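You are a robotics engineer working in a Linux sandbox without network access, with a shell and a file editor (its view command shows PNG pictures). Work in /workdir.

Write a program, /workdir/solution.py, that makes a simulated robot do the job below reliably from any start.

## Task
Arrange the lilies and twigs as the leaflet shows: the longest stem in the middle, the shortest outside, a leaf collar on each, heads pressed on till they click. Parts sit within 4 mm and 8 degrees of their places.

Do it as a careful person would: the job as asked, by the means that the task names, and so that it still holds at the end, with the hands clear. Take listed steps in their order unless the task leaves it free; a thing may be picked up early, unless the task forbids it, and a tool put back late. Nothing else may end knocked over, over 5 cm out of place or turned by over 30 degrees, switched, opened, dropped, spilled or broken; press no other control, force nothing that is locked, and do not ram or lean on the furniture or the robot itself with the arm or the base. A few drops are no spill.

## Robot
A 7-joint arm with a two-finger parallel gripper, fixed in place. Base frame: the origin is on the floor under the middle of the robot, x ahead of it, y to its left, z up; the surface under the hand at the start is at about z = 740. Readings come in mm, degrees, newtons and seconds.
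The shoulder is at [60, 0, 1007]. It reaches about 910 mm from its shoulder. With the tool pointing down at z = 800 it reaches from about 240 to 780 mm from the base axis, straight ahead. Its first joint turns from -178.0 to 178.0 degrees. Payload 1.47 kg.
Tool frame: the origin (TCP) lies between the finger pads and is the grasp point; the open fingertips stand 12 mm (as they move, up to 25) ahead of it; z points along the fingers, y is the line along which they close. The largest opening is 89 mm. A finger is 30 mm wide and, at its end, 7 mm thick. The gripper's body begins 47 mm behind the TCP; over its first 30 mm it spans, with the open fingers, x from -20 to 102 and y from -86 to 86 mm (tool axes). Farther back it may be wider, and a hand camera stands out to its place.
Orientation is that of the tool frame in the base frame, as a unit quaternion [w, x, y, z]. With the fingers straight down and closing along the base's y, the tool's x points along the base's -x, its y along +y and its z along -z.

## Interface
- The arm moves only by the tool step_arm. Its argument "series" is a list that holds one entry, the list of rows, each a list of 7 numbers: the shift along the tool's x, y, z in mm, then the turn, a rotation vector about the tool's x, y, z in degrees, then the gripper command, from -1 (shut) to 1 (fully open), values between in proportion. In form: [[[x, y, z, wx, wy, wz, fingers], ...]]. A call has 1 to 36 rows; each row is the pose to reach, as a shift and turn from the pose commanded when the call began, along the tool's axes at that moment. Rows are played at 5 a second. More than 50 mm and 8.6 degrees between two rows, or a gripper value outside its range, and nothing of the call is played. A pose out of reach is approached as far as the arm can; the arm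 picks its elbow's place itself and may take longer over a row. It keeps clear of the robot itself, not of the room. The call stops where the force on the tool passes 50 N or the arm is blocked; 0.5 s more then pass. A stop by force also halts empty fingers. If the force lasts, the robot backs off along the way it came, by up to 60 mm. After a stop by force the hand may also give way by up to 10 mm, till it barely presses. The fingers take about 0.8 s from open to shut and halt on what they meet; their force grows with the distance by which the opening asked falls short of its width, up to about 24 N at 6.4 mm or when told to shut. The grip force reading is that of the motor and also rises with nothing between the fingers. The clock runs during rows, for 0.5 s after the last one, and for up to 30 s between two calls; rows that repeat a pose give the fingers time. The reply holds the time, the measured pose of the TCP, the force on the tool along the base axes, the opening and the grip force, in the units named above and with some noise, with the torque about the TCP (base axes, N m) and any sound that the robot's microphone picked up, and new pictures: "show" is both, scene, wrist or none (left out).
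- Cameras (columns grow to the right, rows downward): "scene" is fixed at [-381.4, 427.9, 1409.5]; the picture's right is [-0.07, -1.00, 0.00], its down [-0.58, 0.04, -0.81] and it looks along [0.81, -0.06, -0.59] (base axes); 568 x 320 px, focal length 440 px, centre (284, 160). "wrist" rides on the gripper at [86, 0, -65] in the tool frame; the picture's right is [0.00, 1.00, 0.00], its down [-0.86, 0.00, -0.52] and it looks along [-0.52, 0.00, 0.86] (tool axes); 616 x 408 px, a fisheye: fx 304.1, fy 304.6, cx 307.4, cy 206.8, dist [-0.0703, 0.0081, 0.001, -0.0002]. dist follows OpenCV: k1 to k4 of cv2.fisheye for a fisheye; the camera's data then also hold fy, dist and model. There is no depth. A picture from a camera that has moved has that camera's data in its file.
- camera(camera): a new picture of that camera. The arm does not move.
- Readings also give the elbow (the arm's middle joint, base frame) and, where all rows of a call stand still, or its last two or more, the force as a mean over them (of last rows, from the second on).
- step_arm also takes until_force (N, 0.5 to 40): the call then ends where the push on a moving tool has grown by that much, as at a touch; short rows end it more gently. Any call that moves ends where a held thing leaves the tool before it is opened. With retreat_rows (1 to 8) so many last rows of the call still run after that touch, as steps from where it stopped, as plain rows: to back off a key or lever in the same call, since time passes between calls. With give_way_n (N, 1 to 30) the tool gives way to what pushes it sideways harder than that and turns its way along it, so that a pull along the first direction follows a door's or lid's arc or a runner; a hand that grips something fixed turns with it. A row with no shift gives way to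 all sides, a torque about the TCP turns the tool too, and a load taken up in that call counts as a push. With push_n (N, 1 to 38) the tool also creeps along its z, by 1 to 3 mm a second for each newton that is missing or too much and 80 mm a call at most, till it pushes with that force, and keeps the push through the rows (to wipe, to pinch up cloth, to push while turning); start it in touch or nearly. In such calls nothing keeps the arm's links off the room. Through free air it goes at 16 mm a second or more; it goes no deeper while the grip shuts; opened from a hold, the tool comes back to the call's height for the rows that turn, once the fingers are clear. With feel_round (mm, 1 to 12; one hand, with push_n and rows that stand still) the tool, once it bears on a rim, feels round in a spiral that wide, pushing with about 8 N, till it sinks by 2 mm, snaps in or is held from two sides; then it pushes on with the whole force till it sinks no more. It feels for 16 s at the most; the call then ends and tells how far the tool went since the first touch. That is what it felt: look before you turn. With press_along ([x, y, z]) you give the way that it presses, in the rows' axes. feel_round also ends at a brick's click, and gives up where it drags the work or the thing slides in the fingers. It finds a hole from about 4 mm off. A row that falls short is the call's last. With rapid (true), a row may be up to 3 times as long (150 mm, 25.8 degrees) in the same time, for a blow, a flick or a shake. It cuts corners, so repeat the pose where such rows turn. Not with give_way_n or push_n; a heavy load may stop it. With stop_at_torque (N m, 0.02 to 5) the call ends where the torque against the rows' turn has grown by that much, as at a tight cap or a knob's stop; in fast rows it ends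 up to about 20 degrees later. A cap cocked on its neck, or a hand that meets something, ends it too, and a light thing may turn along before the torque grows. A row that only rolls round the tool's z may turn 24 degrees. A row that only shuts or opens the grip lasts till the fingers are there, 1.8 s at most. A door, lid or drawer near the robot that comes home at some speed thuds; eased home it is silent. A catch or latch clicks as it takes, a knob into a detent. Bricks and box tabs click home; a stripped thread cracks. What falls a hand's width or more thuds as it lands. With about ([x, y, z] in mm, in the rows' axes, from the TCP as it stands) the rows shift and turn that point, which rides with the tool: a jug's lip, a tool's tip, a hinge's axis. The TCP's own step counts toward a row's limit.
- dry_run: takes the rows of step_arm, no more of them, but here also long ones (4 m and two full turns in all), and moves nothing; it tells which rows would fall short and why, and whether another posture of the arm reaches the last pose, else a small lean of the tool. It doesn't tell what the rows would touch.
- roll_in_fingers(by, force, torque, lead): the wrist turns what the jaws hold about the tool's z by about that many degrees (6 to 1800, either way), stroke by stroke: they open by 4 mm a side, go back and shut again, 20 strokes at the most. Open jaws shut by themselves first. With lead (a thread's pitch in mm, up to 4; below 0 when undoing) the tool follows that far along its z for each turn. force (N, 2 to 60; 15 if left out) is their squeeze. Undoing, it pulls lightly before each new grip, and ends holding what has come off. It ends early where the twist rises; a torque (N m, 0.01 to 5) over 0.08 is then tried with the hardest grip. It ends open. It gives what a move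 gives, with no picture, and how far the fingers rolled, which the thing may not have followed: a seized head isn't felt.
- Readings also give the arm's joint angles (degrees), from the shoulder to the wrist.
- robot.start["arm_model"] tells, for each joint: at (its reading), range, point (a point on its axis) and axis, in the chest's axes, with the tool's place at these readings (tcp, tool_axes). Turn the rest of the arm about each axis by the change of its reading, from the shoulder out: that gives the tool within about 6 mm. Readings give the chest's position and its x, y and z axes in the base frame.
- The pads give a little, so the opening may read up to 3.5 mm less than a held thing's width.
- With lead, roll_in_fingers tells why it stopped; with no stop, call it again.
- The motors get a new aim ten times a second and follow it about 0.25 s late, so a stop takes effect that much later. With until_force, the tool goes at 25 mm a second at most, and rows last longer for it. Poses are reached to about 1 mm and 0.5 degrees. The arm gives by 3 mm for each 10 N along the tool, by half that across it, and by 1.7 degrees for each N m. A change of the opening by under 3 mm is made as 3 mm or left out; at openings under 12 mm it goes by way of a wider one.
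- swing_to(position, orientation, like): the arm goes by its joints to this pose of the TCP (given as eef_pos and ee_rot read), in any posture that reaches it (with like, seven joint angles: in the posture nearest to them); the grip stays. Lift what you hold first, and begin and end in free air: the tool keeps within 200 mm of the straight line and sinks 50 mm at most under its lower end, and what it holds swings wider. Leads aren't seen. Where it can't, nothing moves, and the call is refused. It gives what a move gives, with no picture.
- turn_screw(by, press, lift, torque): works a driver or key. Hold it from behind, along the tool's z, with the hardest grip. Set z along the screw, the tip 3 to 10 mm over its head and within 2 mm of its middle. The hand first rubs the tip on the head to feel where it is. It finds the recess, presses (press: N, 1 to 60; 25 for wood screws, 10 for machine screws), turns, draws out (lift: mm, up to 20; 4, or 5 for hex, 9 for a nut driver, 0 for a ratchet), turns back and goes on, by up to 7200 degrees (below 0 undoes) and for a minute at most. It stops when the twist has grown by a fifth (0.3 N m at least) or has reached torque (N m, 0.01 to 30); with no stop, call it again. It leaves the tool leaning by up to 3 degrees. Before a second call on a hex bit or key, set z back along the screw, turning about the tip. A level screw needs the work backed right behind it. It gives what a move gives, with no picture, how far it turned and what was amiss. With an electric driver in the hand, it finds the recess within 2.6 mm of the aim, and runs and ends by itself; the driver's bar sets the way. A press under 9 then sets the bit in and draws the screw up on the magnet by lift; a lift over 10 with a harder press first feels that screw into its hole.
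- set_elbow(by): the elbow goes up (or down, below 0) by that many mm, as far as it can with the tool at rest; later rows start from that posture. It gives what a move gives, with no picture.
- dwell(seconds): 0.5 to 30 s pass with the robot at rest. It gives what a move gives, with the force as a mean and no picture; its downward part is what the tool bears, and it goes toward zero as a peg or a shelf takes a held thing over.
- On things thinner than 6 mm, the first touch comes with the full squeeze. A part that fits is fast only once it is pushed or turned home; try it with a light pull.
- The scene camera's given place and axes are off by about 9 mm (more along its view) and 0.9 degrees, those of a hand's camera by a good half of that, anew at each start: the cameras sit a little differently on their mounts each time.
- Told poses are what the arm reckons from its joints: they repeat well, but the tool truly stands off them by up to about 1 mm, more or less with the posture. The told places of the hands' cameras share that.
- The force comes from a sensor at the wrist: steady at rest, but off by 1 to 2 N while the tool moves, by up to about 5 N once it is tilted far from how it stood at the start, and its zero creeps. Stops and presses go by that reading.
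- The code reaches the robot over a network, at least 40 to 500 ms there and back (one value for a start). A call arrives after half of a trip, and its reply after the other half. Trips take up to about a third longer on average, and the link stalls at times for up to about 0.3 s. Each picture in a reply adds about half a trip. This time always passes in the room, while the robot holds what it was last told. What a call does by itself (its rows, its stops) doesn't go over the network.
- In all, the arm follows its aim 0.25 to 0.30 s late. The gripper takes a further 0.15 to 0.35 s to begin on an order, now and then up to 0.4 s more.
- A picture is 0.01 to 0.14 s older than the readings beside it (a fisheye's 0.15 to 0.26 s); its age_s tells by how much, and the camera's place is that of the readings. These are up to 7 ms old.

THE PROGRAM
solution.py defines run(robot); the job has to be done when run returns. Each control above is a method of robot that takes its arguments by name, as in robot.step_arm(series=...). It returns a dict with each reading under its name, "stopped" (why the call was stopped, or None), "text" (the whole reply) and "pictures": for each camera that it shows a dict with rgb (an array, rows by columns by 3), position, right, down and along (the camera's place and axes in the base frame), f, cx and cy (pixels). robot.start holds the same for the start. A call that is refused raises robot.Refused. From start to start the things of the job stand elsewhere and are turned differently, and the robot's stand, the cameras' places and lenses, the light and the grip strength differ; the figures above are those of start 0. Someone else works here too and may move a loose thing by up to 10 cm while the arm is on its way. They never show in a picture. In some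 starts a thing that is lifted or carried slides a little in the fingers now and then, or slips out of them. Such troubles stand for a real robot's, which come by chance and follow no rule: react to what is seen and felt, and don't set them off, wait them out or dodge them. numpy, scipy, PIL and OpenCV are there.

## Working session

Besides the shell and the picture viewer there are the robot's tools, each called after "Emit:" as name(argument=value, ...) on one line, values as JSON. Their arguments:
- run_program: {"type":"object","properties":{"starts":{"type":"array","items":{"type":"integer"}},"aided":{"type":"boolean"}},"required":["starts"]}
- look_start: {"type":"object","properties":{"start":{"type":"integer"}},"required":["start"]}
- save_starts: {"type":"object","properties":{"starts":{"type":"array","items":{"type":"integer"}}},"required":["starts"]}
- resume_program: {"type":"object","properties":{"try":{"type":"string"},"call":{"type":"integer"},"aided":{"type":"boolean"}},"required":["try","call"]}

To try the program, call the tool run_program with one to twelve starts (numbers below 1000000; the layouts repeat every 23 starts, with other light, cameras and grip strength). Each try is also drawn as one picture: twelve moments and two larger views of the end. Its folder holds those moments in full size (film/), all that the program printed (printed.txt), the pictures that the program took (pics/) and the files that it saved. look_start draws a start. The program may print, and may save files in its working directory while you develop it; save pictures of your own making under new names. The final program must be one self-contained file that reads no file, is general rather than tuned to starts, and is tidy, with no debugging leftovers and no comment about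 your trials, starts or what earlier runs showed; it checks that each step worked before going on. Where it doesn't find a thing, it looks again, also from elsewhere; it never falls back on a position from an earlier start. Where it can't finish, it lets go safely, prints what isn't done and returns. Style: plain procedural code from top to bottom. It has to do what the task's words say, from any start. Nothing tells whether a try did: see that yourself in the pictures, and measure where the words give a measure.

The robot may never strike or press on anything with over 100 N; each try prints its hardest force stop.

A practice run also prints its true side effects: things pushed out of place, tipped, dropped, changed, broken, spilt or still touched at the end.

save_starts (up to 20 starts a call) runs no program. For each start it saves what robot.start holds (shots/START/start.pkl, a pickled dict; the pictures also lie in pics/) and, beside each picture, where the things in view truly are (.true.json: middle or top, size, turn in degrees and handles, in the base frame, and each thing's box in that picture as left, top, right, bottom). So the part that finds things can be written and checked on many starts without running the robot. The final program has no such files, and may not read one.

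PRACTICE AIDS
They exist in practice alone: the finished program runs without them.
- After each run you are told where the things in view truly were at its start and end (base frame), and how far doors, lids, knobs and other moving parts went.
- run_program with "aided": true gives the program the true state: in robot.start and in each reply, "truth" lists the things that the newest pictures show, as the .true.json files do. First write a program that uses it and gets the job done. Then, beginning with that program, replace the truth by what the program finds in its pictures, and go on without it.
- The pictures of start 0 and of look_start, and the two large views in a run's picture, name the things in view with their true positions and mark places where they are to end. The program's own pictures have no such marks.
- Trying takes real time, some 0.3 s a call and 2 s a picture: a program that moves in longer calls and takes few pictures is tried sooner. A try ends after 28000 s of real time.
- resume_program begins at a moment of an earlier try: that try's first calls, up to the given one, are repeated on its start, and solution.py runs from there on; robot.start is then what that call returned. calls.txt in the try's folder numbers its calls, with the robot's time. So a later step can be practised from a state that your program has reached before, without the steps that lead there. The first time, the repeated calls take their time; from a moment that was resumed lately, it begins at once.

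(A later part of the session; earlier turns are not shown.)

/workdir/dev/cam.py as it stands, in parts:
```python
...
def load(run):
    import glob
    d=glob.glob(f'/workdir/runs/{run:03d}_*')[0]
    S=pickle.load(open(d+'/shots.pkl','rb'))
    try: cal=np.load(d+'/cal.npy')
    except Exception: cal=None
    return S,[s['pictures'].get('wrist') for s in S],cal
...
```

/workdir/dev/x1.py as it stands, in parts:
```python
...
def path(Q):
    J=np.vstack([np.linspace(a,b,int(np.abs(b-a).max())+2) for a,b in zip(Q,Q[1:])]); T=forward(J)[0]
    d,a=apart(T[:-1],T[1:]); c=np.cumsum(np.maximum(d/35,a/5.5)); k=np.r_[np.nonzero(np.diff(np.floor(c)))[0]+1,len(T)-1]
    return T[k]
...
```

View /workdir/runs/050_start261/film.png

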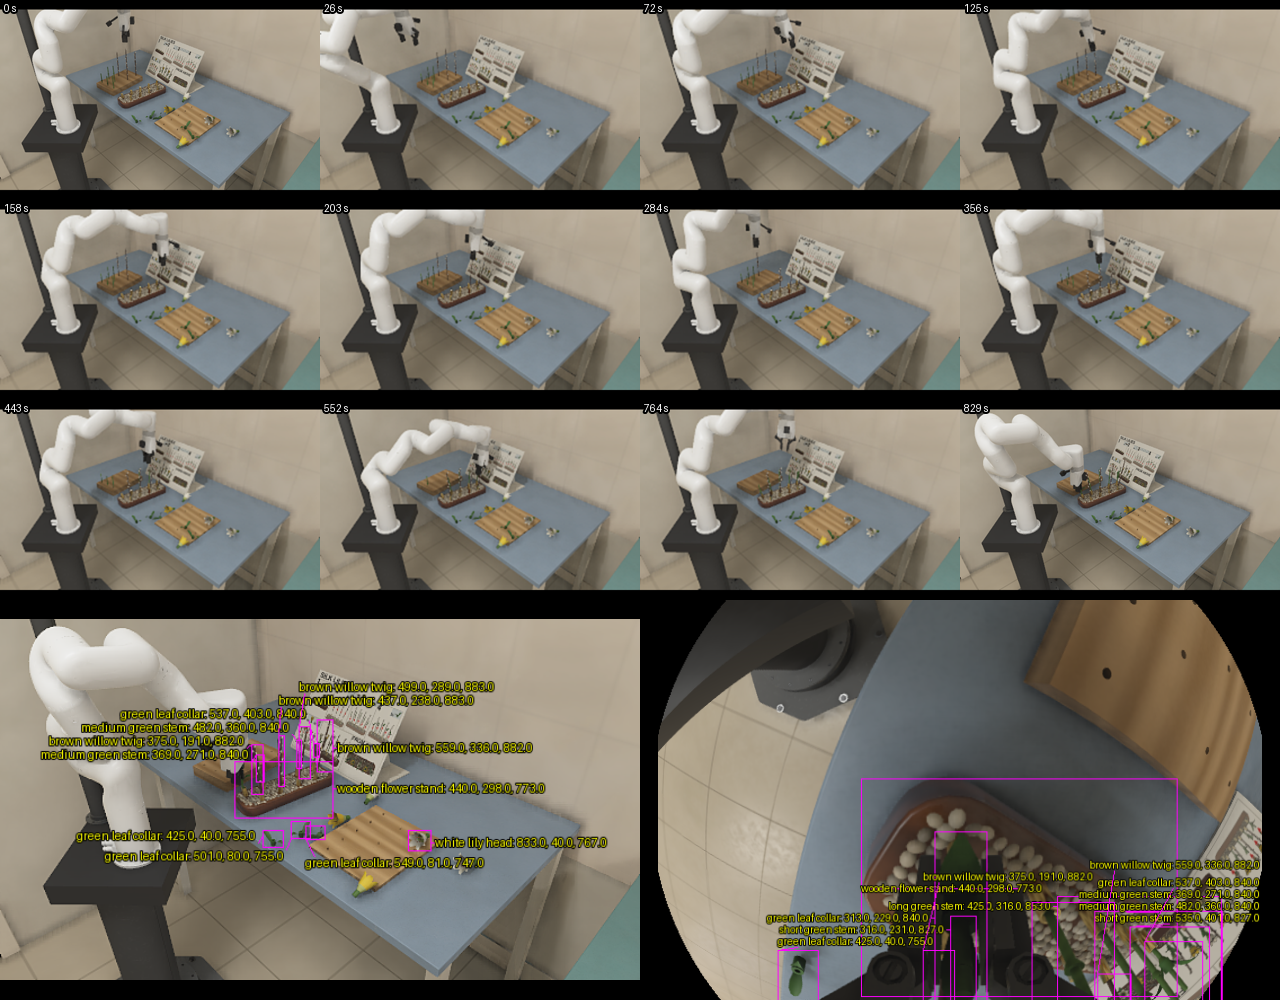

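```bash
cd /workdir && sed -n 420,762p src/p7.py
```

```text
def let_go(plan, step=None):
    """Opens the fingers and draws the hand away; gives the part."""
    load, S.load, S.setbacks = S.load, None, []
    enter(load.part, tool_pose() @ load.in_hand, step)
    set_fingers(load.grasp.opening)
    here = tool_pose()
    draw_away(here @ shift(z=-65) if plan.along_tool else pose_of(65 * plan.way) @ here)
    return load.part


def check_placed(part):
    views = look_twice(tool_pose())
    see_stand(views)
    if part.kind == "collar":
        see_placed(stem_in(STEPS[part.step][1]), views)
    confirm(part, views)


def put(step):
    """Puts the part in the fingers in its place and checks it there."""
    kind, socket, _ = STEPS[step]
    plan, load = line_up(step), S.load
    if kind in HEADS and has_turned():
        load.direct = False
        raise Trouble("the head has turned in the fingers")
    S.clicked = False
    try:
        engage(plan)
        if kind in HEADS:
            press_home(plan)
            stand_upright(socket, tool_pose() @ load.in_hand)
    except Trouble:
        if S.load:
            raise
        S.load = load    # it has slipped, and may well have dropped into its place
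    part = let_go(plan, step)
    check_placed(part)
    if kind in HEADS and not S.clicked:
        part.pose, part.step = place_of(part), None


# ---------------------------------------------------------------- straightening a lily

MOST_TURNS = 5    # how often a head or a collar is put right at most


def see_from(hover, part):
    views = look_twice(hover)
    check_fixtures(views)
    see_stand(views)
    see_placed(part, views)


def nudge(collar):
    """Turns a collar to its direction by pushing a leaf, which also lets it slide down.

    The push ends a little short, since the collar runs on."""
    def next_plan():
        height, twist = misfit(collar)
        plan = plan_nudge(collar, place_of(collar),
                          10 if height > 3.5 and abs(twist) < 4.5 else 1.5 * np.sign(twist) - twist)
        if plan is None:
            raise Trouble("a leaf collar sits askew and cannot be reached")
        travel(plan.hover, plan.joints, plan.push[0])
        return plan

    ready_fingers(0)
    see_from(next_plan().hover, collar)
    if not is_askew(collar) and abs(misfit(collar)[1]) < 4.5:
        return
    plan = next_plan()
    if not feel_toward(plan.push[0], 4):
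        raise Trouble("the fingers met something on their way to a leaf")
    send(inv(tool_pose()) @ plan.push[1:], until_force=4)
    collar.pose = collar.pose @ turn(z=plan.angle)
    go(plan.off, 10)
    draw_away(plan.off @ shift(z=-55))
    check_placed(collar)


def turn_lily(collar, head, angle):
    """Turns a whole lily in its socket by this angle, holding it by its head."""
    def next_plan():
        plan = plan_turn(head, bearing((inv(head.pose) @ goal)[:3, 0]))
        if plan is None:
            raise Trouble("a lily sits askew and cannot be reached")
        travel(plan.hover, plan.joints, plan.tool)
        return plan

    socket, goal = STEPS[head.step][1], head.pose @ turn(z=angle)
    ready_fingers(25)
    see_from(next_plan().hover, head)
    plan = next_plan()
    set_fingers(plan.opening)
    check_arm_room(plan.tool)
    if not feel_toward(plan.tool, 4):
        raise Trouble("the fingers met something on their way to a head")
    try:
        set_fingers(0)
        log('gap', S.gap, plan.width, S.reading['force'])  #D
        if abs(S.gap - plan.width) < 4:
            send(inv(tool_pose()) @ plan.arc[1:], until_force=6)
            held = tool_pose() @ plan.in_hand
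            spin = bearing((inv(place_of(head)) @ held)[:3, 0])
            carry(parts_in(socket), head.pose @ turn(z=spin) @ inv(head.pose))
            stand_upright(socket, held)
    finally:
        set_fingers(plan.opening)
    draw_away(tool_pose() @ shift(z=-65))
    check_placed(head)
    confirm(collar, [])


def straighten(part):
    """Makes the next move toward giving a lily's head and collar their directions.

    Turning the head takes the collar along, so it is turned only to where that can be put right.
    If there is no such way, the collar comes first."""
    part.failures += 1
    _, collar, *heads = sorted(parts_in(STEPS[part.step][1]), key=lambda other: other.step)
    if not heads:
        return nudge(collar)
    head, twist = heads[0], misfit(collar)[1]
    for angle in sorted([0, -60, 60] - misfit(head)[1] * (part is head), key=abs):
        left = (twist + angle + 90) % 180 - 90
        if abs(left) < 5 or plan_nudge(collar, place_of(collar) @ turn(z=angle), -left):
            if part is collar and not angle:
                return nudge(collar)
            if plan_turn(head, angle):
                return turn_lily(collar, head, angle)
    head.failures = MOST_TURNS
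    if part is collar:
        turn_lily(collar, head, -twist)


# ---------------------------------------------------------------- making parts easier to take

def set_aside():
    """Puts the part in the fingers back in the rack, or down on a free spot of the table."""
    plan = plan_for_load(spare_places(S.load.part))
    for _ in range(2):
        travel(plan.hover, plan.joints, tool_over(plan))
        views = look_twice(plan.hover, 20)
        see_load(views)
        see_foot(views)
        before, plan = plan, plan_for_load(spare_places(S.load.part))
        if apart(before.hover, plan.hover)[0] < 60:
            break
    travel(plan.hover, plan.joints, tool_over(plan))
    check_arm_room(tool_over(plan))
    if plan.entry:
        engage(plan)
    else:
        if not S.load.askew:
            go(tool_over(plan, 10))
        feel_toward(tool_over(plan, -14), 4, 2)
    let_go(plan)


def move_aside(part):
    """Lays a part where it is easy to take; tells whether there was a way to do so."""
    step, in_place = part.step, part.pose
    part.pose, part.step = place_of(part), None
    try:
        places = spare_places(part)
        grasp = plan_grasp(part, places)
        if grasp is None:
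            return False
        take(part, grasp, places)
    finally:
        if step is not None and part in S.parts:
            part.pose, part.step = in_place, step
    set_aside()
    return True


def free_up(parts):
    """Lays one of these parts better, if need be after moving away what hems it in."""
    for part in parts:
        if move_aside(part):
            return
    for part in parts:
        see_part(part, look_around(middle_of(part), 280, (-40, 40), tilt=35), 3)

        def distance(other):
            return norm((middle_of(other) - middle_of(part))[:2]) - 40 * (other.kind in RODS)
        near = [other for other in S.parts if other is not part and distance(other) < 100
                and (other.step is None or other.kind == "twig")]
        for other in sorted(near, key=distance):
            if move_aside(other) and move_aside(part):
                return
    lose(parts[0])
    raise Trouble(f"no {NAMES[parts[0].kind]} can be taken as it lies")


def in_the_way(part):
    """Whether a loose part lies on the stand, or will be hard to take as the stand fills."""
    def effort(direct):
        return min((grasp.cost for grasp in feasible_grasps(part, direct)), default=np.inf)

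    if part.step is not None or part.failures > 2:
        return False
    if over_fixture("stand", hull_points(part.kind, part.pose)).any():
        return True
    near = over_fixture("stand", middle_of(part)[None], 140)[0]
    if not near or next_step() > 0 or part.kind in RODS or part.tried:
        return False
    known, now = S.parts, effort(direct=False)
    S.parts = known + arranged((*RODS, "collar", *HEADS * (part.kind in HEADS)))
    hard = effort(direct=True) > 90 and effort(direct=False) > max(75, now + 10)
    S.parts = known
    return hard


# ---------------------------------------------------------------- the job

PATIENCE = 4500    # seconds after which the job is given up


def fetch(step):
    """Takes a part for this step, or else makes one easier to take."""
    kind, places = STEPS[step][0], places_for(step)
    if not loose_parts(kind):
        search_table(kind)
    options = [(plan_grasp(part, places), part) for part in loose_parts(kind) if part.failures < 3]
    options = [(grasp.total + 60 * part.failures, grasp, part) for grasp, part in options if grasp]
    if not options:
        return free_up(sorted(loose_parts(kind), key=lambda part: part.failures))
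    _, grasp, part = min(options, key=lambda option: option[0])
    awkward = kind in HEADS and (grasp.tilt < -70 or not grasp.put.exact)
    if not awkward or part.tried or not move_aside(part):
        take(part, grasp, places)


def open_steps():
    return sorted(set(range(len(STEPS))) - {part.step for part in S.parts})


def next_step():
    """The first step still to do, passing over sockets for which a part is not to be found."""
    held = S.load.kind if S.load else None
    waiting = {socket for kind, socket, _ in (STEPS[step] for step in open_steps())
               if kind in S.not_found and kind != held and not loose_parts(kind)}
    return min((step for step in open_steps() if STEPS[step][1] not in waiting), default=len(STEPS))


def askew_parts():
    """The heads, and then the collars, that need turning."""
    return sorted(filter(is_askew, S.parts), key=lambda part: -part.step)


def advance(step):
    """Does the next thing that the job calls for; tells whether all is done."""
    if S.alarmed:
        inspect()
    if S.load and not (S.load.direct and S.load.failures < 3 and step < len(STEPS)
                       and S.load.kind == STEPS[step][0]):
        return set_aside()
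    if not S.load:
        search_last_seen()
        for part in askew_parts():
            if part.failures < MOST_TURNS:
                return straighten(part)
        for part in filter(in_the_way, S.parts[:]):
            if move_aside(part):
                return False
        if step == len(STEPS):
            inspect()
            return all(part.failures >= MOST_TURNS for part in askew_parts())
        fetch(step)
    if S.load:
        put(step)
    return False


def work():
    """Goes through the leaflet's steps, beginning a step again whenever it does not work out."""
    tries, setback = np.zeros(len(STEPS) + 1, int), None
    while tries[step := next_step()] < 25 and S.reading["t"] < PATIENCE:
        tries[step] += 1
        try:
            log_step(step)  #D
            if setback:
                setback = None
                back_away()
            if advance(step):
                log('tries', tries.tolist())  #D
                return
        except (Trouble, S.robot.Refused, ValueError) as trouble:
            log('TROUBLE', trouble, __import__('traceback').format_exc() if isinstance(trouble, ValueError) else '')  #D
            setback = trouble
            if S.load:
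                S.load.failures += 1
                S.setbacks += [] if S.load.hover is None else [S.load.hover]
    raise Trouble(setback or "the job took too many tries")


def let_go_safely():
    """Puts down whatever is still held and takes the hand up out of the way."""
    for action in (set_aside, put_down_here):
        if S.load:
            with suppress(Trouble, S.robot.Refused):
                back_away()
                action()
    with suppress(Trouble, S.robot.Refused):
        if clearance(tool_pose()[None])[0] < 40:
            look_around(point_of(S.fixtures["stand"], z=120), 400)


def put_down_here():
    feel_toward(shift(z=S.table - tool_pose()[2, 3]) @ tool_pose(), 4, 8)
    let_go(Record(way=UP, along_tool=True))


def report():
    for kind, socket, _ in (STEPS[step] for step in open_steps()):
        print(f"Not done: the {NAMES[kind]} at socket {socket + 1}.")
    for part in askew_parts():
        print(f"Not done: the {NAMES[part.kind]} at socket {STEPS[part.step][1] + 1} sits askew.")
    if not open_steps() and not askew_parts():
        print("All twigs, stems, collars and heads are in place.")


def begin(robot):
    S.robot, S.load, S.clicked, S.alarmed = robot, None, False, False
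    note(robot.start)
    S.order, S.arm = FULL_GAP, arm_model(robot.start)
    S.camera, S.mount = inv(tool_pose()) @ told_eye(robot.start["pictures"]["wrist"]), np.eye(4)
    S.table, S.fixtures, S.parts, S.last_seen, S.setbacks = 740, {}, [], [], []
    S.floor, S.outline, S.holes = S.table + 280, np.zeros((0, 2)), np.zeros((0, 4, 4))
    S.offsets, S.not_found = dict(FIRST_OFFSETS), set()


def run(robot):
    begin(robot)
    try:
        first_survey()
        work()
    except (Trouble, robot.Refused) as trouble:
        print(f"Giving up: {trouble}.")
    if "stand" in S.fixtures:
        let_go_safely()
    report()
```

```bash
cd /workdir && cat runs/049_start261/pics/289_wrist.json; echo; sed -n 225,262p runs/049_start261/calls.txt; ls runs/049_start261/pics | grep png | tr '\n' ' ' | cut -c1-2600; grep -vc step_arm runs/049_start261/calls.txt; grep -v step_arm runs/049_start261/calls.txt | head -30
```

```text
{"position": [529.8, 513.7, 944.5], "right": [0.9734, 0.1042, -0.2044], "down": [0.2152, -0.7239, 0.6556], "along": [-0.0797, -0.6821, -0.727], "f": 304.1, "cx": 307.4, "cy": 206.8, "fy": 304.6, "dist": [-0.0703, 0.0081, 0.001, -0.0002], "model": "fisheye", "age_s": 0.244}
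225 621.0 s step_arm
226 622.5 s step_arm
227 624.5 s step_arm
228 637.2 s step_arm
229 641.9 s step_arm
230 643.5 s step_arm
231 645.3 s step_arm
232 647.8 s step_arm
233 649.4 s step_arm
234 651.6 s step_arm
235 654.1 s step_arm
236 657.2 s step_arm
237 659.3 s step_arm
238 662.2 s step_arm
239 663.9 s step_arm
240 667.9 s step_arm
241 676.0 s step_arm
242 678.6 s step_arm
243 681.2 s step_arm
244 683.1 s step_arm
245 685.4 s step_arm
246 687.4 s step_arm
247 693.1 s step_arm
248 694.8 s step_arm
249 697.1 s step_arm
250 702.2 s step_arm
251 703.9 s step_arm
252 706.2 s step_arm
253 711.9 s step_arm
254 715.4 s step_arm
255 717.9 s step_arm
256 720.5 s step_arm
257 722.0 s step_arm
258 724.0 s step_arm
259 726.5 s step_arm
260 730.1 s step_arm
261 737.0 s step_arm
262 739.1 s step_arm
000_scene.png 000_wrist.png 001_wrist.png 002_wrist.png 003_wrist.png 008_wrist.png 011_wrist.png 015_wrist.png 018_wrist.png 021_wrist.png 023_wrist.png 026_wrist.png 029_wrist.png 032_wrist.png 035_wrist.png 038_wrist.png 042_wrist.png 044_wrist.png 047_wrist.png 055_wrist.png 057_wrist.png 059_wrist.png 060_wrist.png 067_wrist.png 068_wrist.png 071_wrist.png 072_wrist.png 075_wrist.png 083_wrist.png 084_wrist.png 086_wrist.png 087_wrist.png 094_wrist.png 095_wrist.png 097_wrist.png 098_wrist.png 102_wrist.png 109_wrist.png 110_wrist.png 112_wrist.png 114_wrist.png 120_wrist.png 121_wrist.png 123_wrist.png 124_wrist.png 128_wrist.png 135_wrist.png 136_wrist.png 138_wrist.png 139_wrist.png 145_wrist.png 146_wrist.png 148_wrist.png 149_wrist.png 153_wrist.png 160_wrist.png 161_wrist.png 163_wrist.png 164_wrist.png 170_wrist.png 171_wrist.png 173_wrist.png 174_wrist.png 178_wrist.png 184_wrist.png 185_wrist.png 188_wrist.png 189_wrist.png 194_wrist.png 195_wrist.png 198_wrist.png 199_wrist.png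 202_wrist.png 209_wrist.png 210_wrist.png 212_wrist.png 213_wrist.png 219_wrist.png 220_wrist.png 222_wrist.png 223_wrist.png 226_wrist.png 233_wrist.png 234_wrist.png 236_wrist.png 237_wrist.png 243_wrist.png 244_wrist.png 247_wrist.png 248_wrist.png 251_wrist.png 258_wrist.png 259_wrist.png 261_wrist.png 262_wrist.png 268_wrist.png 269_wrist.png 272_wrist.png 273_wrist.png 277_wrist.png 285_wrist.png 286_wrist.png 289_wrist.png 292_wrist.png 293_wrist.png 295_wrist.png 296_wrist.png 299_wrist.png 300_wrist.png 303_wrist.png 304_wrist.png 309_wrist.png 310_wrist.png 316_wrist.png 317_wrist.png 320_wrist.png 330_wrist.png 331_wrist.png 333_wrist.png 334_wrist.png 339_wrist.png 340_wrist.png 347_wrist.png 348_wrist.png 351_wrist.png 360_wrist.png 361_wrist.png 363_wrist.png 365_wrist.png 370_wrist.png 371_wrist.png 376_wrist.png 377_wrist.png 381_wrist.png 390_wrist.png 391_wrist.png 393_wrist.png 394_wrist.png 418_wrist.png 419_wrist.png 422_wrist.png 423_wrist.png 427_wrist.png 428_wrist.png 431_wrist.png 432_wrist.png 438_wrist.png 439_wrist.png 445_wrist.png 446_wrist.png 449_wrist.png 452_wrist.png 463_wrist.png 464_wrist.png 473_wrist.png 474_wrist.png 477_wrist.png 487_wrist.png 488_wrist.png 490_wrist.png 491_wrist.png 496_wrist.png 497_wrist.png 502_wrist.png 503_wrist.png 506_wrist.png 515_wrist.png 516_wrist.png 518_wrist.png 519_wrist.png 528_wrist.png 529_wrist.png 535_wrist.png 536_wrist.png 541_wrist.png 542_wrist.png 545_wrist.png 554_wrist.png 555_wrist.png 557_wrist.png 558_wrist.png 566_wrist.png 567_wrist.png 571_wrist.png 577_wrist.png 578_wrist.
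5
9 26.5 s swing_to
10 28.0 s swing_to
428 1225.7 s swing_to
429 1227.2 s swing_to
430 1228.8 s swing_to
```

```bash
cd /workdir && cat dev/hook.py; ls dev; grep -n "def clearance" -A45 src/p4.py
```

```text
# dev hook
import pickle as _pk, time as _tm
np.set_printoptions(precision=1, suppress=True, linewidth=200)
S.calls = -1; S.pics = -1; S.t0 = _tm.time()
def vec6(T): return np.r_[T[:3,3],rotation_vector(T)]
def log(*a):
    with open('log.txt','a') as f: print(*a,file=f)
def log_reply(r):
    S.calls += 1; S.pics += 'wrist' in (r.get('pictures') or {})
    h=[l for l in r['text'].splitlines() if l.startswith('heard')]
    with open('replies.txt','a') as f: print(S.calls,r['t'],r['eef_pos'],r['force'],r['finger_gap'],r.get('grasp_force'),np.round(r['joint angles']),r.get('stopped'),h,file=f)
    if r.get('stopped') and 'force on the tool changed' not in r['stopped'] or h: log('  call',S.calls,r.get('stopped'),h)
    if r.get('truth'): S.truth=r['truth']
def log_view(v):
    v.number=S.pics; v.gap=S.gap
def _true(kind,pose):
    T=getattr(S,'truth',None)
    if not T or kind not in NAMES: return ''
    c={'twig':106.5,'collar':15.3,'white':31.5,'yellow':31.5}.get(kind) or STEM_LENGTH[kind]/2
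    p=point_of(pose,z=c); T=[t for t in T if kind in t['name']]
    if not T: return ''
    t=min(T,key=lambda t:norm(p-t['centre']))
    return 'ERR %s tilt %.0f/%s yaw %.0f/%s'%(p-t['centre'],np.degrees(np.arccos(min(1,pose[2,2]))),t['tilt'],bearing(pose[:3,0]),t['yaw'])
def log_fit(tag,kind,before,after,score,views):
    world=tool_pose()@after if tag=='load' else after
    d=inv(before)@after
    if tag=='load': d=inv(S.load.grasp.pivot)@d@S.load.grasp.pivot
    log('  fit',tag,kind,'#%d p%d'%(S.calls,S.pics),'d',vec6(d),'score',' '.join('%.2f'%x for x in np.ravel(score)),_true(kind,world))
    with open('fits.pkl','ab') as f: _pk.dump(dict(tag=tag,kind=kind,call=S.calls,before=before,after=after,score=score,views=[(v.number,v.gap) for v in views],tool=tool_pose(),
        cast=S.cast,mount=S.mount,camera=S.camera,pivot=S.load.grasp.pivot if S.load else None,in_hand=S.load.in_hand if S.load else None,truth=getattr(S,'truth',None),
        parts=[(p.kind,place_of(p),p.step) for p in S.parts],fixtures=dict(S.fixtures)),f)
def log_world():
    log('world call',S.calls,'t',S.reading['t'],'mount',np.round(vec6(S.mount),2).tolist(),'table',S.table,{k:missing(k) for k in NAMES if missing(k)},'stand',vec6(S.fixtures['stand']))
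    _pk.dump((S.fixtures,[vars(p) for p in S.parts],S.outline,S.cast,S.mount,S.camera),open('world.pkl','wb'))
def log_grasps(*a): pass

def _plain(x):
    if isinstance(x,Record): return ('Record',{k:_plain(v) for k,v in vars(x).items()})
    if isinstance(x,list): return [_plain(v) for v in x]
    return x
def _rich(x):
    if isinstance(x,tuple) and len(x)==2 and isinstance(x[0],str) and x[0]=='Record': return Record(**{k:_rich(v) for k,v in x[1].items()})
    if isinstance(x,list): return [_rich(v) for v in x]
    return x
def log_step(step):
    log('=== step', step, STEPS[step:step+1], 'call', S.calls, 't %.0f real %.0f'%(S.reading['t'],_tm.time()-S.t0))
    st={k:_plain(v) for k,v in vars(S).items() if k not in ('robot','reading','truth','t0')}
    st['reading']={k:v for k,v in S.reading.items() if k in ('ee_rot','eef_pos','joint angles','finger_gap','t','stopped','force')}
    with open('states.pkl','ab') as f: _pk.dump(st,f)
DEFAULTS={'not_found':set(),'offsets':dict(FIRST_OFFSETS),'alarmed':False,'setbacks':[]}
_resume.py
ad.py
ad2.py
ba.py
cal0.npy
cal1.npy
cal10.npy
cal11.npy
cal12.npy
cal13.npy
cal14.npy
cal15.npy
cal16.npy
cal17.npy
cal18.npy
cal19.npy
cal2.npy
cal20.npy
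cal21.npy
cal22.npy
cal3.npy
cal4.npy
cal5.npy
cal6.npy
cal7.npy
cal8.npy
cal9.npy
cam.py
cg.py
chk.py
ck.py
ck2.py
e1.py
e2.py
e3.py
e4.py
e5.py
e6.py
e60.py
e61.py
e62.py
e63.py
e64.py
e65.py
e7.py
ed.py
eg.py
et.py
hg.py
hook.py
hs.py
jp.py
kin.py
lint.py
lt.py
mk19.py
ng.py
off.py
risk.py
rs.py
s5.py
sf.py
sheet.py
sl.py
st.py
sv.py
t1.py
t10.py
t11.py
t12.py
t13.py
t14.py
t15.py
t16.py
t17.py
t18.py
t19.py
t2.py
t20.py
t21.py
t22.py
t23.py
t24.py
t25.py
t26.py
t27.py
t28.py
t29.py
t3.py
t30.py
t31.py
t32.py
t33.py
t34.py
t35.py
t36.py
t37.py
t38.py
t39.py
t39s.py
t4.py
t40.py
t40p.py
t40s.py
t41.py
t42.py
t43.py
t44.py
t45.py
t46.py
t5.py
t50.py
t51.py
t52.py
t53.py
t6.py
t7.py
t8.py
t9.py
top.py
tt.py
world0.pkl
world1.pkl
world10.pkl
world11.pkl
world12.pkl
world13.pkl
world14.pkl
world15.pkl
world16.pkl
world17.pkl
world18.pkl
world19.pkl
world2.pkl
world20.pkl
world21.pkl
world22.pkl
world3.pkl
world4.pkl
world5.pkl
world6.pkl
world7.pkl
world8.pkl
world9.pkl
x1.py
x2.py
x3.py
xlib.py
```

```bash
cd /workdir && python - <<'EOF'
import json,glob,os
for f in sorted(glob.glob('runs/049_start261/pics/*_wrist.json')):
    n=int(os.path.basename(f)[:3])
    if 240<=n<=365:
        d=json.load(open(f)); print(n,d['position'],d['along'])
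print(open('runs/050_start261/pics/339_wrist.json').read())
EOF
sed -n 196,300p runs/049_start261/calls.txt | awk '{printf "%s:%.1f ", $1, $2-p; p=$2}'; ls runs/049_start261/pics | tail -2; ls runs/050_start261/pics | head
```

```text
243 [604.6, 498.4, 966.1] [-0.5328, -0.4195, -0.735]
244 [645.2, 448.7, 995.1] [-0.5322, -0.4192, -0.7356]
247 [269.2, 496.4, 948.1] [-0.1944, -0.699, -0.6883]
248 [207.0, 513.4, 948.0] [-0.1942, -0.6991, -0.6882]
251 [236.4, 499.2, 919.6] [-0.1908, -0.7078, -0.6802]
258 [367.6, 300.9, 1002.4] [-0.163, -0.5909, -0.7901]
259 [306.8, 323.3, 997.1] [-0.1584, -0.5846, -0.7958]
261 [357.7, 308.8, 969.9] [-0.168, -0.5945, -0.7863]
262 [321.3, 323.6, 967.4] [-0.1677, -0.5885, -0.7909]
268 [373.0, 319.3, 991.9] [-0.1758, -0.6047, -0.7769]
269 [314.9, 343.3, 987.4] [-0.174, -0.6027, -0.7788]
272 [769.1, 13.8, 911.4] [-0.3574, -0.3743, -0.8557]
273 [723.2, 57.6, 912.4] [-0.3566, -0.3662, -0.8595]
277 [748.2, 36.0, 882.2] [-0.369, -0.3811, -0.8477]
285 [523.2, 498.9, 980.2] [-0.1165, -0.6178, -0.7776]
286 [554.5, 500.2, 974.1] [-0.1169, -0.6178, -0.7776]
289 [529.8, 513.7, 944.5] [-0.0797, -0.6821, -0.727]
292 [411.0, 235.9, 1188.2] [0.0632, -0.0072, -0.9979]
293 [422.7, 367.9, 1188.7] [0.0701, -0.0075, -0.9975]
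295 [495.6, 259.3, 1188.4] [0.0189, 0.0588, -0.9981]
296 [369.4, 294.8, 1189.6] [0.0137, 0.0672, -0.9977]
299 [521.1, 500.1, 978.2] [-0.0893, -0.6305, -0.7711]
300 [552.2, 503.5, 973.2] [-0.0818, -0.6305, -0.7718]
303 [533.1, 504.1, 970.1] [-0.0817, -0.644, -0.7606]
304 [531.6, 504.2, 998.2] [-0.0755, -0.6505, -0.7558]
309 [513.7, 506.1, 965.5] [-0.0588, -0.6596, -0.7493]
310 [545.1, 509.2, 960.2] [-0.0591, -0.6602, -0.7488]
316 [736.3, -159.9, 928.6] [-0.2093, 0.2175, -0.9534]
317 [783.4, -117.2, 930.3] [-0.2098, 0.2174, -0.9533]
320 [764.5, -144.3, 902.9] [-0.2137, 0.2196, -0.9519]
330 [226.0, 260.6, 1027.3] [0.4082, 0.0238, -0.9126]
331 [207.2, 200.7, 1018.5] [0.4101, 0.0169, -0.9119]
333 [223.0, 247.8, 994.8] [0.4256, 0.0407, -0.904]
334 [211.0, 212.2, 988.0] [0.4268, 0.0345, -0.9037]
339 [227.0, 260.5, 993.0] [0.4317, 0.0413, -0.9011]
340 [207.9, 199.7, 982.2] [0.4322, 0.0416, -0.9009]
347 [497.3, -70.5, 875.3] [-0.5315, 0.4946, -0.6877]
348 [541.7, -24.0, 875.2] [-0.5284, 0.4933, -0.691]
351 [514.5, -45.7, 847.6] [-0.5224, 0.4996, -0.691]
360 [416.0, 449.4, 1016.0] [0.5609, -0.3796, -0.7358]
361 [386.9, 393.7, 1024.0] [0.5609, -0.3792, -0.7359]
363 [408.9, 440.5, 990.2] [0.5464, -0.3895, -0.7415]
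365 [390.6, 406.2, 994.1] [0.5429, -0.3942, -0.7415]
{"position": [228.9, 238.2, 924.9], "right": [0.2834, 0.942, 0.18], "down": [0.8547, -0.3332, 0.3981], "along": [0.435, 0.041, -0.8996], "f": 304.1, "cx": 307.4, "cy": 206.8, "fy": 304.6, "dist": [-0.0703, 0.0081, 0.001, -0.0002], "model": "fisheye", "age_s": 0.254}
196:539.3 197:2.2 198:2.9 199:2.9 200:4.5 201:2.6 202:2.9 203:1.5 204:4.1 205:5.1 206:3.3 207:1.5 208:1.9 209:2.4 210:1.6 211:2.2 212:2.1 213:3.1 214:2.1 215:2.9 216:2.9 217:2.4 218:3.9 219:1.8 220:2.6 221:2.9 222:2.8 223:4.9 224:2.2 225:3.5 226:1.5 227:2.0 228:12.7 229:4.7 230:1.6 231:1.8 232:2.5 233:1.6 234:2.2 235:2.5 236:3.1 237:2.1 238:2.9 239:1.7 240:4.0 241:8.1 242:2.6 243:2.6 244:1.9 245:2.3 246:2.0 247:5.7 248:1.7 249:2.3 250:5.1 251:1.7 252:2.3 253:5.7 254:3.5 255:2.5 256:2.6 257:1.5 258:2.0 259:2.5 260:3.6 261:6.9 262:2.1 263:3.3 264:2.5 265:2.6 266:16.0 267:3.6 268:3.3 269:1.1 270:1.6 271:1.9 272:4.0 273:1.6 274:2.2 275:3.9 276:3.3 277:2.1 278:3.1 279:2.3 280:4.8 281:4.5 282:1.3 283:1.6 284:1.8 285:1.6 286:2.6 287:2.9 288:2.6 289:7.1 290:1.9 291:3.5 292:2.4 293:3.9 294:6.8 295:1.2 296:4.5 297:4.5 298:1.2 299:1.5 300:1.9 726_wrist.json
726_wrist.png
338_scene.json
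338_scene.png
339_wrist.json
339_wrist.png
```

```bash
cd /workdir && cat > dev/probe.py <<'EOF'
import numpy as np
def run(robot):
    s=robot.start
    print(s['text'])
    r=robot.camera(camera='scene')
    for t in r.get('truth',[]) or []: print(t)
    r=robot.camera(camera='wrist')
    print(r['text'])
EOF
cp dev/probe.py solution.py
```

```text
(no output)
```

Emit:
resume_program(try="049_start261", call=242, aided=true)

```text
start 261: the program ran to its end; ended at 679 s after 2 calls; force stops 0; side effects: lily leaves4 is still touched; picture: runs/051_start261/film.png
truly, at the start (base frame, mm): wooden flower stand middle [439.0, 297.0, 773.0], turned -142.0 degrees; short green stem middle [159.0, 422.0, 796.0], turned -40.0 degrees; green leaf collar middle [501.0, 80.0, 755.0], turned 53.0 degrees; medium green stem middle [198.0, 468.0, 808.0], turned -40.0 degrees; green leaf collar middle [549.0, 81.0, 747.0], turned 52.0 degrees; long green stem middle [244.0, 430.0, 821.0], turned -40.0 degrees; green leaf collar middle [721.0, -99.0, 767.0], turned -46.0 degrees; medium green stem middle [251.0, 345.0, 808.0], turned -40.0 degrees; green leaf collar middle [425.0, 40.0, 755.0], turned -44.0 degrees; short green stem middle [205.0, 384.0, 796.0], turned -40.0 degrees; green leaf collar middle [690.0, -24.0, 767.0], turned -134.0 degrees; brown willow twig middle [259.0, 516.0, 852.0], turned -40.0 degrees; brown willow twig middle [329.0, 458.0, 852.0], turned -40.0 degrees; brown willow twig middle [310.0, 577.0, 852.0], turned -40.0 degrees; brown willow twig middle [380.0, 519.0, 852.0], turned -40.0 degrees; white lily head middle [833.0, 40.0, 767.0], turned -43.0 degrees
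truly, at the end (base frame, mm): wooden flower stand middle [439.0, 297.0, 773.0], turned -142.0 degrees; short green stem middle [534.0, 400.0, 827.0], turned -76.0 degrees; green leaf collar middle [501.0, 80.0, 755.0], turned 53.0 degrees; medium green stem middle [481.0, 359.0, 840.0], turned -76.0 degrees; green leaf collar middle [549.0, 81.0, 747.0], turned 52.0 degrees; long green stem middle [425.0, 315.0, 853.0], turned -76.0 degrees; green leaf collar middle [721.0, -99.0, 767.0], turned -46.0 degrees; medium green stem middle [369.0, 270.0, 840.0], turned -47.0 degrees; green leaf collar middle [425.0, 40.0, 755.0], turned -44.0 degrees; short green stem middle [317.0, 229.0, 827.0], turned -47.0 degrees; green leaf collar middle [516.0, 408.0, 916.0], turned -87.0 degrees; brown willow twig middle [375.0, 190.0, 882.0], turned -38.0 degrees; brown willow twig middle [435.0, 237.0, 883.0], turned -38.0 degrees; brown willow twig middle [499.0, 289.0, 883.0], turned -40.0 degrees; brown willow twig middle [558.0, 336.0, 882.0], turned -21.0 degrees; white lily head middle [833.0, 40.0, 767.0], turned -43.0 degrees
 a turn about the tool's z of: [240.0, -130.0]
chest position: [0.1, -0.1, 1006.9]
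chest axes: [[1.0, 0.0, 0.0], [0.0, 1.0, 0.0], [0.0, 0.0, 1.0]]
{'name': 'wooden flower stand', 'centre': [439.0, 297.0, 773.0], 'size': [330.0, 105.0, 67.0], 'yaw': -142.0, 'tilt': 0, 'foot_top_z': [740.0, 807.0]}
{'name': 'short green stem', 'centre': [534.0, 400.0, 827.0], 'size': [11.0, 11.0, 100.0], 'yaw': -76.0, 'tilt': 12, 'foot_top_z': [777.0, 877.0]}
{'name': 'green leaf collar', 'centre': [501.0, 80.0, 755.0], 'size': [84.0, 15.0, 31.0], 'yaw': 53.0, 'tilt': 0, 'foot_top_z': [740.0, 771.0]}
{'name': 'medium green stem', 'centre': [481.0, 359.0, 840.0], 'size': [11.0, 11.0, 125.0], 'yaw': -76.0, 'tilt': 7, 'foot_top_z': [777.0, 903.0]}
{'name': 'green leaf collar', 'centre': [549.0, 81.0, 747.0], 'size': [84.0, 15.0, 31.0], 'yaw': 52.0, 'tilt': 89, 'foot_top_z': [739.0, 755.0]}
{'name': 'long green stem', 'centre': [425.0, 315.0, 853.0], 'size': [11.0, 11.0, 150.0], 'yaw': -76.0, 'tilt': 0, 'foot_top_z': [778.0, 928.0]}
{'name': 'green leaf collar', 'centre': [721.0, -99.0, 767.0], 'size': [84.0, 15.0, 31.0], 'yaw': -46.0, 'tilt': 0, 'foot_top_z': [752.0, 783.0]}
{'name': 'medium green stem', 'centre': [369.0, 270.0, 840.0], 'size': [11.0, 11.0, 125.0], 'yaw': -47.0, 'tilt': 8, 'foot_top_z': [777.0, 903.0]}
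{'name': 'green leaf collar', 'centre': [425.0, 40.0, 755.0], 'size': [84.0, 15.0, 31.0], 'yaw': -44.0, 'tilt': 0, 'foot_top_z': [740.0, 771.0]}
{'name': 'short green stem', 'centre': [317.0, 229.0, 827.0], 'size': [11.0, 11.0, 100.0], 'yaw': -47.0, 'tilt': 12, 'foot_top_z': [777.0, 877.0]}
{'name': 'green leaf collar', 'centre': [516.0, 408.0, 916.0], 'size': [84.0, 15.0, 31.0], 'yaw': -87.0, 'tilt': 13, 'foot_top_z': [896.0, 937.0]}
{'name': 'brown willow twig', 'centre': [375.0, 190.0, 882.0], 'size': [18.0, 18.0, 213.0], 'yaw': -38.0, 'tilt': 13, 'foot_top_z': [775.0, 988.0]}
{'name': 'brown willow twig', 'centre': [435.0, 237.0, 883.0], 'size': [18.0, 18.0, 213.0], 'yaw': -38.0, 'tilt': 10, 'foot_top_z': [776.0, 990.0]}
{'name': 'brown willow twig', 'centre': [499.0, 289.0, 883.0], 'size': [18.0, 18.0, 213.0], 'yaw': -40.0, 'tilt': 10, 'foot_top_z': [776.0, 990.0]}
{'name': 'brown willow twig', 'centre': [558.0, 336.0, 882.0], 'size': [18.0, 18.0, 213.0], 'yaw': -21.0, 'tilt': 13, 'foot_top_z': [776.0, 988.0]}
{'name': 'white lily head', 'centre': [833.0, 40.0, 767.0], 'size': [56.0, 50.0, 63.0], 'yaw': -43.0, 'tilt': 74, 'foot_top_z': [734.0, 801.0]}
taken
```

```bash
cd /workdir && cp final_v15.py solution.py && cut -c1-500 runs/051_start261/printed.txt | head -40; grep -n "def clearance" -B60 -A40 src/p[34].py | cut -d- -f3- | head -170
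```

```text
t: 678.6
eef_pos: [518.3, 405.1, 927.4]
ee_rot: [-0.025, 0.679, 0.726, -0.109]
force: [0.2, 0.0, -0.3]
mean force: [0.23, 0.0, -0.2]
torque: [0.0, 0.08, -0.03]
finger_gap: 14.3
grasp_force: 27.8
joint angles: [39.6, 43.7, 2.3, 58.7, 0.0, 90.2, -52.4]
elbow: [244.1, 155.0, 1182.0]
joints allow a turn about the tool's z of: [240.0, -130.0]
chest position: [0.1, -0.1, 1006.9]
chest axes: [[1.0, 0.0, 0.0], [0.0, 1.0, 0.0], [0.0, 0.0, 1.0]]
{'name': 'wooden flower stand', 'centre': [439.0, 297.0, 773.0], 'size': [330.0, 105.0, 67.0], 'yaw': -142.0, 'tilt': 0, 'foot_top_z': [740.0, 807.0]}
{'name': 'short green stem', 'centre': [534.0, 400.0, 827.0], 'size': [11.0, 11.0, 100.0], 'yaw': -76.0, 'tilt': 12, 'foot_top_z': [777.0, 877.0]}
{'name': 'green leaf collar', 'centre': [501.0, 80.0, 755.0], 'size': [84.0, 15.0, 31.0], 'yaw': 53.0, 'tilt': 0, 'foot_top_z': [740.0, 771.0]}
{'name': 'medium green stem', 'centre': [481.0, 359.0, 840.0], 'size': [11.0, 11.0, 125.0], 'yaw': -76.0, 'tilt': 7, 'foot_top_z': [777.0, 903.0]}
{'name': 'green leaf collar', 'centre': [549.0, 81.0, 747.0], 'size': [84.0, 15.0, 31.0], 'yaw': 52.0, 'tilt': 89, 'foot_top_z': [739.0, 755.0]}
{'name': 'long green stem', 'centre': [425.0, 315.0, 853.0], 'size': [11.0, 11.0, 150.0], 'yaw': -76.0, 'tilt': 0, 'foot_top_z': [778.0, 928.0]}
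{'name': 'green leaf collar', 'centre': [721.0, -99.0, 767.0], 'size': [84.0, 15.0, 31.0], 'yaw': -46.0, 'tilt': 0, 'foot_top_z': [752.0, 783.0]}
{'name': 'medium green stem', 'centre': [369.0, 270.0, 840.0], 'size': [11.0, 11.0, 125.0], 'yaw': -47.0, 'tilt': 8, 'foot_top_z': [777.0, 903.0]}
{'name': 'green leaf collar', 'centre': [425.0, 40.0, 755.0], 'size': [84.0, 15.0, 31.0], 'yaw': -44.0, 'tilt': 0, 'foot_top_z': [740.0, 771.0]}
{'name': 'short green stem', 'centre': [317.0, 229.0, 827.0], 'size': [11.0, 11.0, 100.0], 'yaw': -47.0, 'tilt': 12, 'foot_top_z': [777.0, 877.0]}
{'name': 'green leaf collar', 'centre': [516.0, 408.0, 916.0], 'size': [84.0, 15.0, 31.0], 'yaw': -87.0, 'tilt': 13, 'foot_top_z': [896.0, 937.0]}
{'name': 'brown willow twig', 'centre': [375.0, 190.0, 882.0], 'size': [18.0, 18.0, 213.0], 'yaw': -38.0, 'tilt': 13, 'foot_top_z': [775.0, 988.0]}
{'name': 'brown willow twig', 'centre': [435.0, 237.0, 883.0], 'size': [18.0, 18.0, 213.0], 'yaw': -38.0, 'tilt': 10, 'foot_top_z': [776.0, 990.0]}
{'name': 'brown willow twig', 'centre': [499.0, 289.0, 883.0], 'size': [18.0, 18.0, 213.0], 'yaw': -40.0, 'tilt': 10, 'foot_top_z': [776.0, 990.0]}
{'name': 'brown willow twig', 'centre': [558.0, 336.0, 882.0], 'size': [18.0, 18.0, 213.0], 'yaw': -21.0, 'tilt': 13, 'foot_top_z': [776.0, 988.0]}
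{'name': 'white lily head', 'centre': [833.0, 40.0, 767.0], 'size': [56.0, 50.0, 63.0], 'yaw': -43.0, 'tilt': 74, 'foot_top_z': [734.0, 801.0]}
taken
        balls.append(np.column_stack([PEGS, np.full(len(PEGS), 4.5)]))
    if name == "stand":
        balls += [moved_balls(socket, balls_along([(8, 8.5), (21, 8.5)])) for socket in SOCKETS]
    return np.vstack(balls)


def obstacles(target=None):
    """Spheres for all that stands on the table, with a margin round all but the target."""
    balls = [moved_balls(pose, fixture_balls(name)) for name, pose in S.fixtures.items()]
    balls += [moved_balls(place_of(part), SHAPES[part.kind].balls, 1.5)
              for part in S.parts if part is not target]
    return np.vstack([np.zeros((0, 4))] + balls)


def solid_distance(points):
    """About how far the points are from the table, the fixtures' bodies and the walls."""
    distance = np.minimum(points[..., 2] - S.floor, depth_in(S.outline, points, walls_only=True))
    for name, pose in S.fixtures.items():
        x, y, z = np.moveaxis(apply(inv(pose).astype(points.dtype), points), -1, 0)
        x0, y0, x1, y1 = FOOTPRINTS[name]
        front = (0.6 * z - y) / 1.17 - 5 if name == "leaflet" else y0 - y
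        beside = np.maximum(np.maximum(x0 - x, x - x1), np.maximum(front, y - y1)) - 1.5
        distance = np.minimum(distance, np.maximum(beside, z - HEIGHTS[name]))
    return distance


def ball_distance(poses, gap, balls):
    """For each pose of the tool, how far the hand is from the nearest of the spheres."""
    centres = apply(poses, [[30, 0, -62]])[:, 0]
    balls = balls[cKDTree(centres).query(balls[:, :3])[0] < 200]
    local = apply(inv(poses).astype(np.float32), balls[:, :3].astype(np.float32))
    low, high = hand_boxes(gap)
    pose, ball = np.nonzero((np.abs(local - [30, 0, -62]) < [125, 135, 140]).all(-1))
    outside = np.abs(local[pose, ball][:, None] - (low + high) / 2) - (high - low) / 2
    distance = np.full(len(poses), 45.0)
    np.minimum.at(distance, pose, norm(np.maximum(outside, 0), axis=-1).min(1) - balls[ball, 3])
    return distance


def spheres_distance(centres, radii, balls):
    """For each set of spheres (m, n, 3), how far it is from the solids and from other spheres."""
    distance = solid_distance(centres) - radii
    if len(balls):
        reach, nearest = cKDTree(balls[:, :3]).query(centres)
        distance = np.minimum(distance, reach - balls[nearest, 3] - radii)
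    return distance.min(-1)


def hand_distance(poses, gap):
    """For each pose of the tool, how far the hand is from the solids."""
    points = np.vstack([box_points(*box) for box in zip(*hand_boxes(gap))]).astype(np.float32)
    return solid_distance(apply(poses.astype(np.float32), points)).min(-1)


def load_distance(poses, load, balls):
    """For each pose of the tool, how far the part in it is from everything else."""
    held = moved_balls(load.in_hand, SHAPES[load.kind].balls)
    return spheres_distance(apply(poses, held[:, :3]), held[:, 3], balls)


src/p3.py:112:def clearance(poses, gap=None):
    """For each pose of the tool, how far the hand and what it holds are from everything else."""
    balls, gap = obstacles(), S.gap if gap is None else gap
    distance = np.minimum(ball_distance(poses, gap, balls), hand_distance(poses, gap))
    return np.minimum(distance, load_distance(poses, S.load, balls)) if S.load else distance


def line(a, b, pitch=8):
    """Poses close together on the straight way from a to b."""
    distance, angle = apart(a, b)
    return between(a, b, np.linspace(0, 1, int((distance + 3 * angle) / pitch) + 2))


# ---------------------------------------------------------------- the arm's postures

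def arm_model(start):
    model = start["arm_model"]
    chest = pose_of(start["chest position"], np.transpose(start["chest axes"]))
    axes = unit(np.array(model["axis"]) @ chest[:3, :3].T)
    tool = chest @ pose_of(model["tcp"], np.transpose(model["tool_axes"]))
    tool[:3, :3] = Rotation.from_matrix(tool[:3, :3]).as_matrix()
    return Record(at=np.array(model["at"]), limits=np.transpose(model["range"]), axes=axes,
                  points=apply(chest, model["point"]), tool=tool,
                  crosses=np.cross(np.eye(3), axes[:, None]))


def forward(joints):
    """For postures (n, 7): the tool's poses, and a point on each joint's axis and its direction."""
    angles, crosses = (joints - S.arm.at)[..., None, None], S.arm.crosses
    spins = np.eye(3) + sin(angles) * crosses + (1 - cos(angles)) * (crosses @ crosses)
    spin, offset, points, axes = np.eye(3)[None], np.zeros((len(joints), 3)), [], []
    for k, point in enumerate(S.arm.points):
        points.append(spin @ point + offset)
        spin = spin @ spins[:, k]
        axes.append(spin @ S.arm.axes[k])
        offset = points[-1] - spin @ point
    return pose_of(offset, spin) @ S.arm.tool, np.stack(points, 1), np.stack(axes, 1)


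def reach_left(poses):
    """How much farther from the shoulder the wrist could go, at these poses of the tool."""
```

```bash
cd /workdir && cp dev/probe.py solution.py
```

```text
(no output)
```

Emit:
resume_program(try="049_start261", call=246, aided=true)

```text
start 261: the program ran to its end; ended at 688 s after 2 calls; force stops 1, the hardest at 50 N; side effects: lily leaves4 is still touched; picture: runs/052_start261/film.png
truly, at the start (base frame, mm): wooden flower stand middle [439.0, 297.0, 773.0], turned -142.0 degrees; short green stem middle [159.0, 422.0, 796.0], turned -40.0 degrees; green leaf collar middle [501.0, 80.0, 755.0], turned 53.0 degrees; medium green stem middle [198.0, 468.0, 808.0], turned -40.0 degrees; green leaf collar middle [549.0, 81.0, 747.0], turned 52.0 degrees; long green stem middle [244.0, 430.0, 821.0], turned -40.0 degrees; green leaf collar middle [721.0, -99.0, 767.0], turned -46.0 degrees; medium green stem middle [251.0, 345.0, 808.0], turned -40.0 degrees; green leaf collar middle [425.0, 40.0, 755.0], turned -44.0 degrees; short green stem middle [205.0, 384.0, 796.0], turned -40.0 degrees; green leaf collar middle [690.0, -24.0, 767.0], turned -134.0 degrees; brown willow twig middle [259.0, 516.0, 852.0], turned -40.0 degrees; brown willow twig middle [329.0, 458.0, 852.0], turned -40.0 degrees; brown willow twig middle [310.0, 577.0, 852.0], turned -40.0 degrees; brown willow twig middle [380.0, 519.0, 852.0], turned -40.0 degrees; white lily head middle [833.0, 40.0, 767.0], turned -43.0 degrees
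truly, at the end (base frame, mm): wooden flower stand middle [440.0, 298.0, 773.0], turned -142.0 degrees; short green stem middle [535.0, 401.0, 827.0], turned -74.0 degrees; green leaf collar middle [501.0, 80.0, 755.0], turned 53.0 degrees; medium green stem middle [482.0, 360.0, 840.0], turned -76.0 degrees; green leaf collar middle [549.0, 81.0, 747.0], turned 52.0 degrees; long green stem middle [425.0, 316.0, 853.0], turned -76.0 degrees; green leaf collar middle [721.0, -99.0, 767.0], turned -46.0 degrees; medium green stem middle [369.0, 271.0, 840.0], turned -47.0 degrees; green leaf collar middle [425.0, 40.0, 755.0], turned -44.0 degrees; short green stem middle [317.0, 230.0, 827.0], turned -48.0 degrees; green leaf collar middle [530.0, 420.0, 915.0], turned -83.0 degrees; brown willow twig middle [376.0, 191.0, 882.0], turned -39.0 degrees; brown willow twig middle [437.0, 238.0, 883.0], turned -39.0 degrees; brown willow twig middle [499.0, 289.0, 883.0], turned -40.0 degrees; brown willow twig middle [559.0, 336.0, 882.0], turned -21.0 degrees; white lily head middle [833.0, 40.0, 767.0], turned -43.0 degrees
, -120.0]
chest position: [0.1, -0.1, 1006.9]
chest axes: [[1.0, 0.0, 0.0], [0.0, 1.0, 0.0], [0.0, 0.0, 1.0]]
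stops so far: 1, the hardest at 50 N
{'name': 'wooden flower stand', 'centre': [440.0, 298.0, 773.0], 'size': [330.0, 105.0, 67.0], 'yaw': -142.0, 'tilt': 0, 'foot_top_z': [740.0, 807.0]}
{'name': 'short green stem', 'centre': [535.0, 401.0, 827.0], 'size': [11.0, 11.0, 100.0], 'yaw': -74.0, 'tilt': 12, 'foot_top_z': [777.0, 877.0]}
{'name': 'green leaf collar', 'centre': [501.0, 80.0, 755.0], 'size': [84.0, 15.0, 31.0], 'yaw': 53.0, 'tilt': 0, 'foot_top_z': [740.0, 771.0]}
{'name': 'medium green stem', 'centre': [482.0, 360.0, 840.0], 'size': [11.0, 11.0, 125.0], 'yaw': -76.0, 'tilt': 7, 'foot_top_z': [777.0, 903.0]}
{'name': 'green leaf collar', 'centre': [549.0, 81.0, 747.0], 'size': [84.0, 15.0, 31.0], 'yaw': 52.0, 'tilt': 89, 'foot_top_z': [739.0, 755.0]}
{'name': 'long green stem', 'centre': [425.0, 316.0, 853.0], 'size': [11.0, 11.0, 150.0], 'yaw': -76.0, 'tilt': 0, 'foot_top_z': [778.0, 928.0]}
{'name': 'green leaf collar', 'centre': [721.0, -99.0, 767.0], 'size': [84.0, 15.0, 31.0], 'yaw': -46.0, 'tilt': 0, 'foot_top_z': [752.0, 783.0]}
{'name': 'medium green stem', 'centre': [369.0, 271.0, 840.0], 'size': [11.0, 11.0, 125.0], 'yaw': -47.0, 'tilt': 8, 'foot_top_z': [777.0, 903.0]}
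{'name': 'green leaf collar', 'centre': [425.0, 40.0, 755.0], 'size': [84.0, 15.0, 31.0], 'yaw': -44.0, 'tilt': 0, 'foot_top_z': [740.0, 771.0]}
{'name': 'short green stem', 'centre': [317.0, 230.0, 827.0], 'size': [11.0, 11.0, 100.0], 'yaw': -48.0, 'tilt': 12, 'foot_top_z': [777.0, 877.0]}
{'name': 'green leaf collar', 'centre': [530.0, 420.0, 915.0], 'size': [84.0, 15.0, 31.0], 'yaw': -83.0, 'tilt': 15, 'foot_top_z': [891.0, 939.0]}
{'name': 'brown willow twig', 'centre': [376.0, 191.0, 882.0], 'size': [18.0, 18.0, 213.0], 'yaw': -39.0, 'tilt': 13, 'foot_top_z': [775.0, 989.0]}
{'name': 'brown willow twig', 'centre': [437.0, 238.0, 883.0], 'size': [18.0, 18.0, 213.0], 'yaw': -39.0, 'tilt': 10, 'foot_top_z': [776.0, 990.0]}
{'name': 'brown willow twig', 'centre': [499.0, 289.0, 883.0], 'size': [18.0, 18.0, 213.0], 'yaw': -40.0, 'tilt': 10, 'foot_top_z': [776.0, 990.0]}
{'name': 'brown willow twig', 'centre': [559.0, 336.0, 882.0], 'size': [18.0, 18.0, 213.0], 'yaw': -21.0, 'tilt': 13, 'foot_top_z': [776.0, 988.0]}
{'name': 'white lily head', 'centre': [833.0, 40.0, 767.0], 'size': [56.0, 50.0, 63.0], 'yaw': -43.0, 'tilt': 74, 'foot_top_z': [734.0, 801.0]}
taken
```

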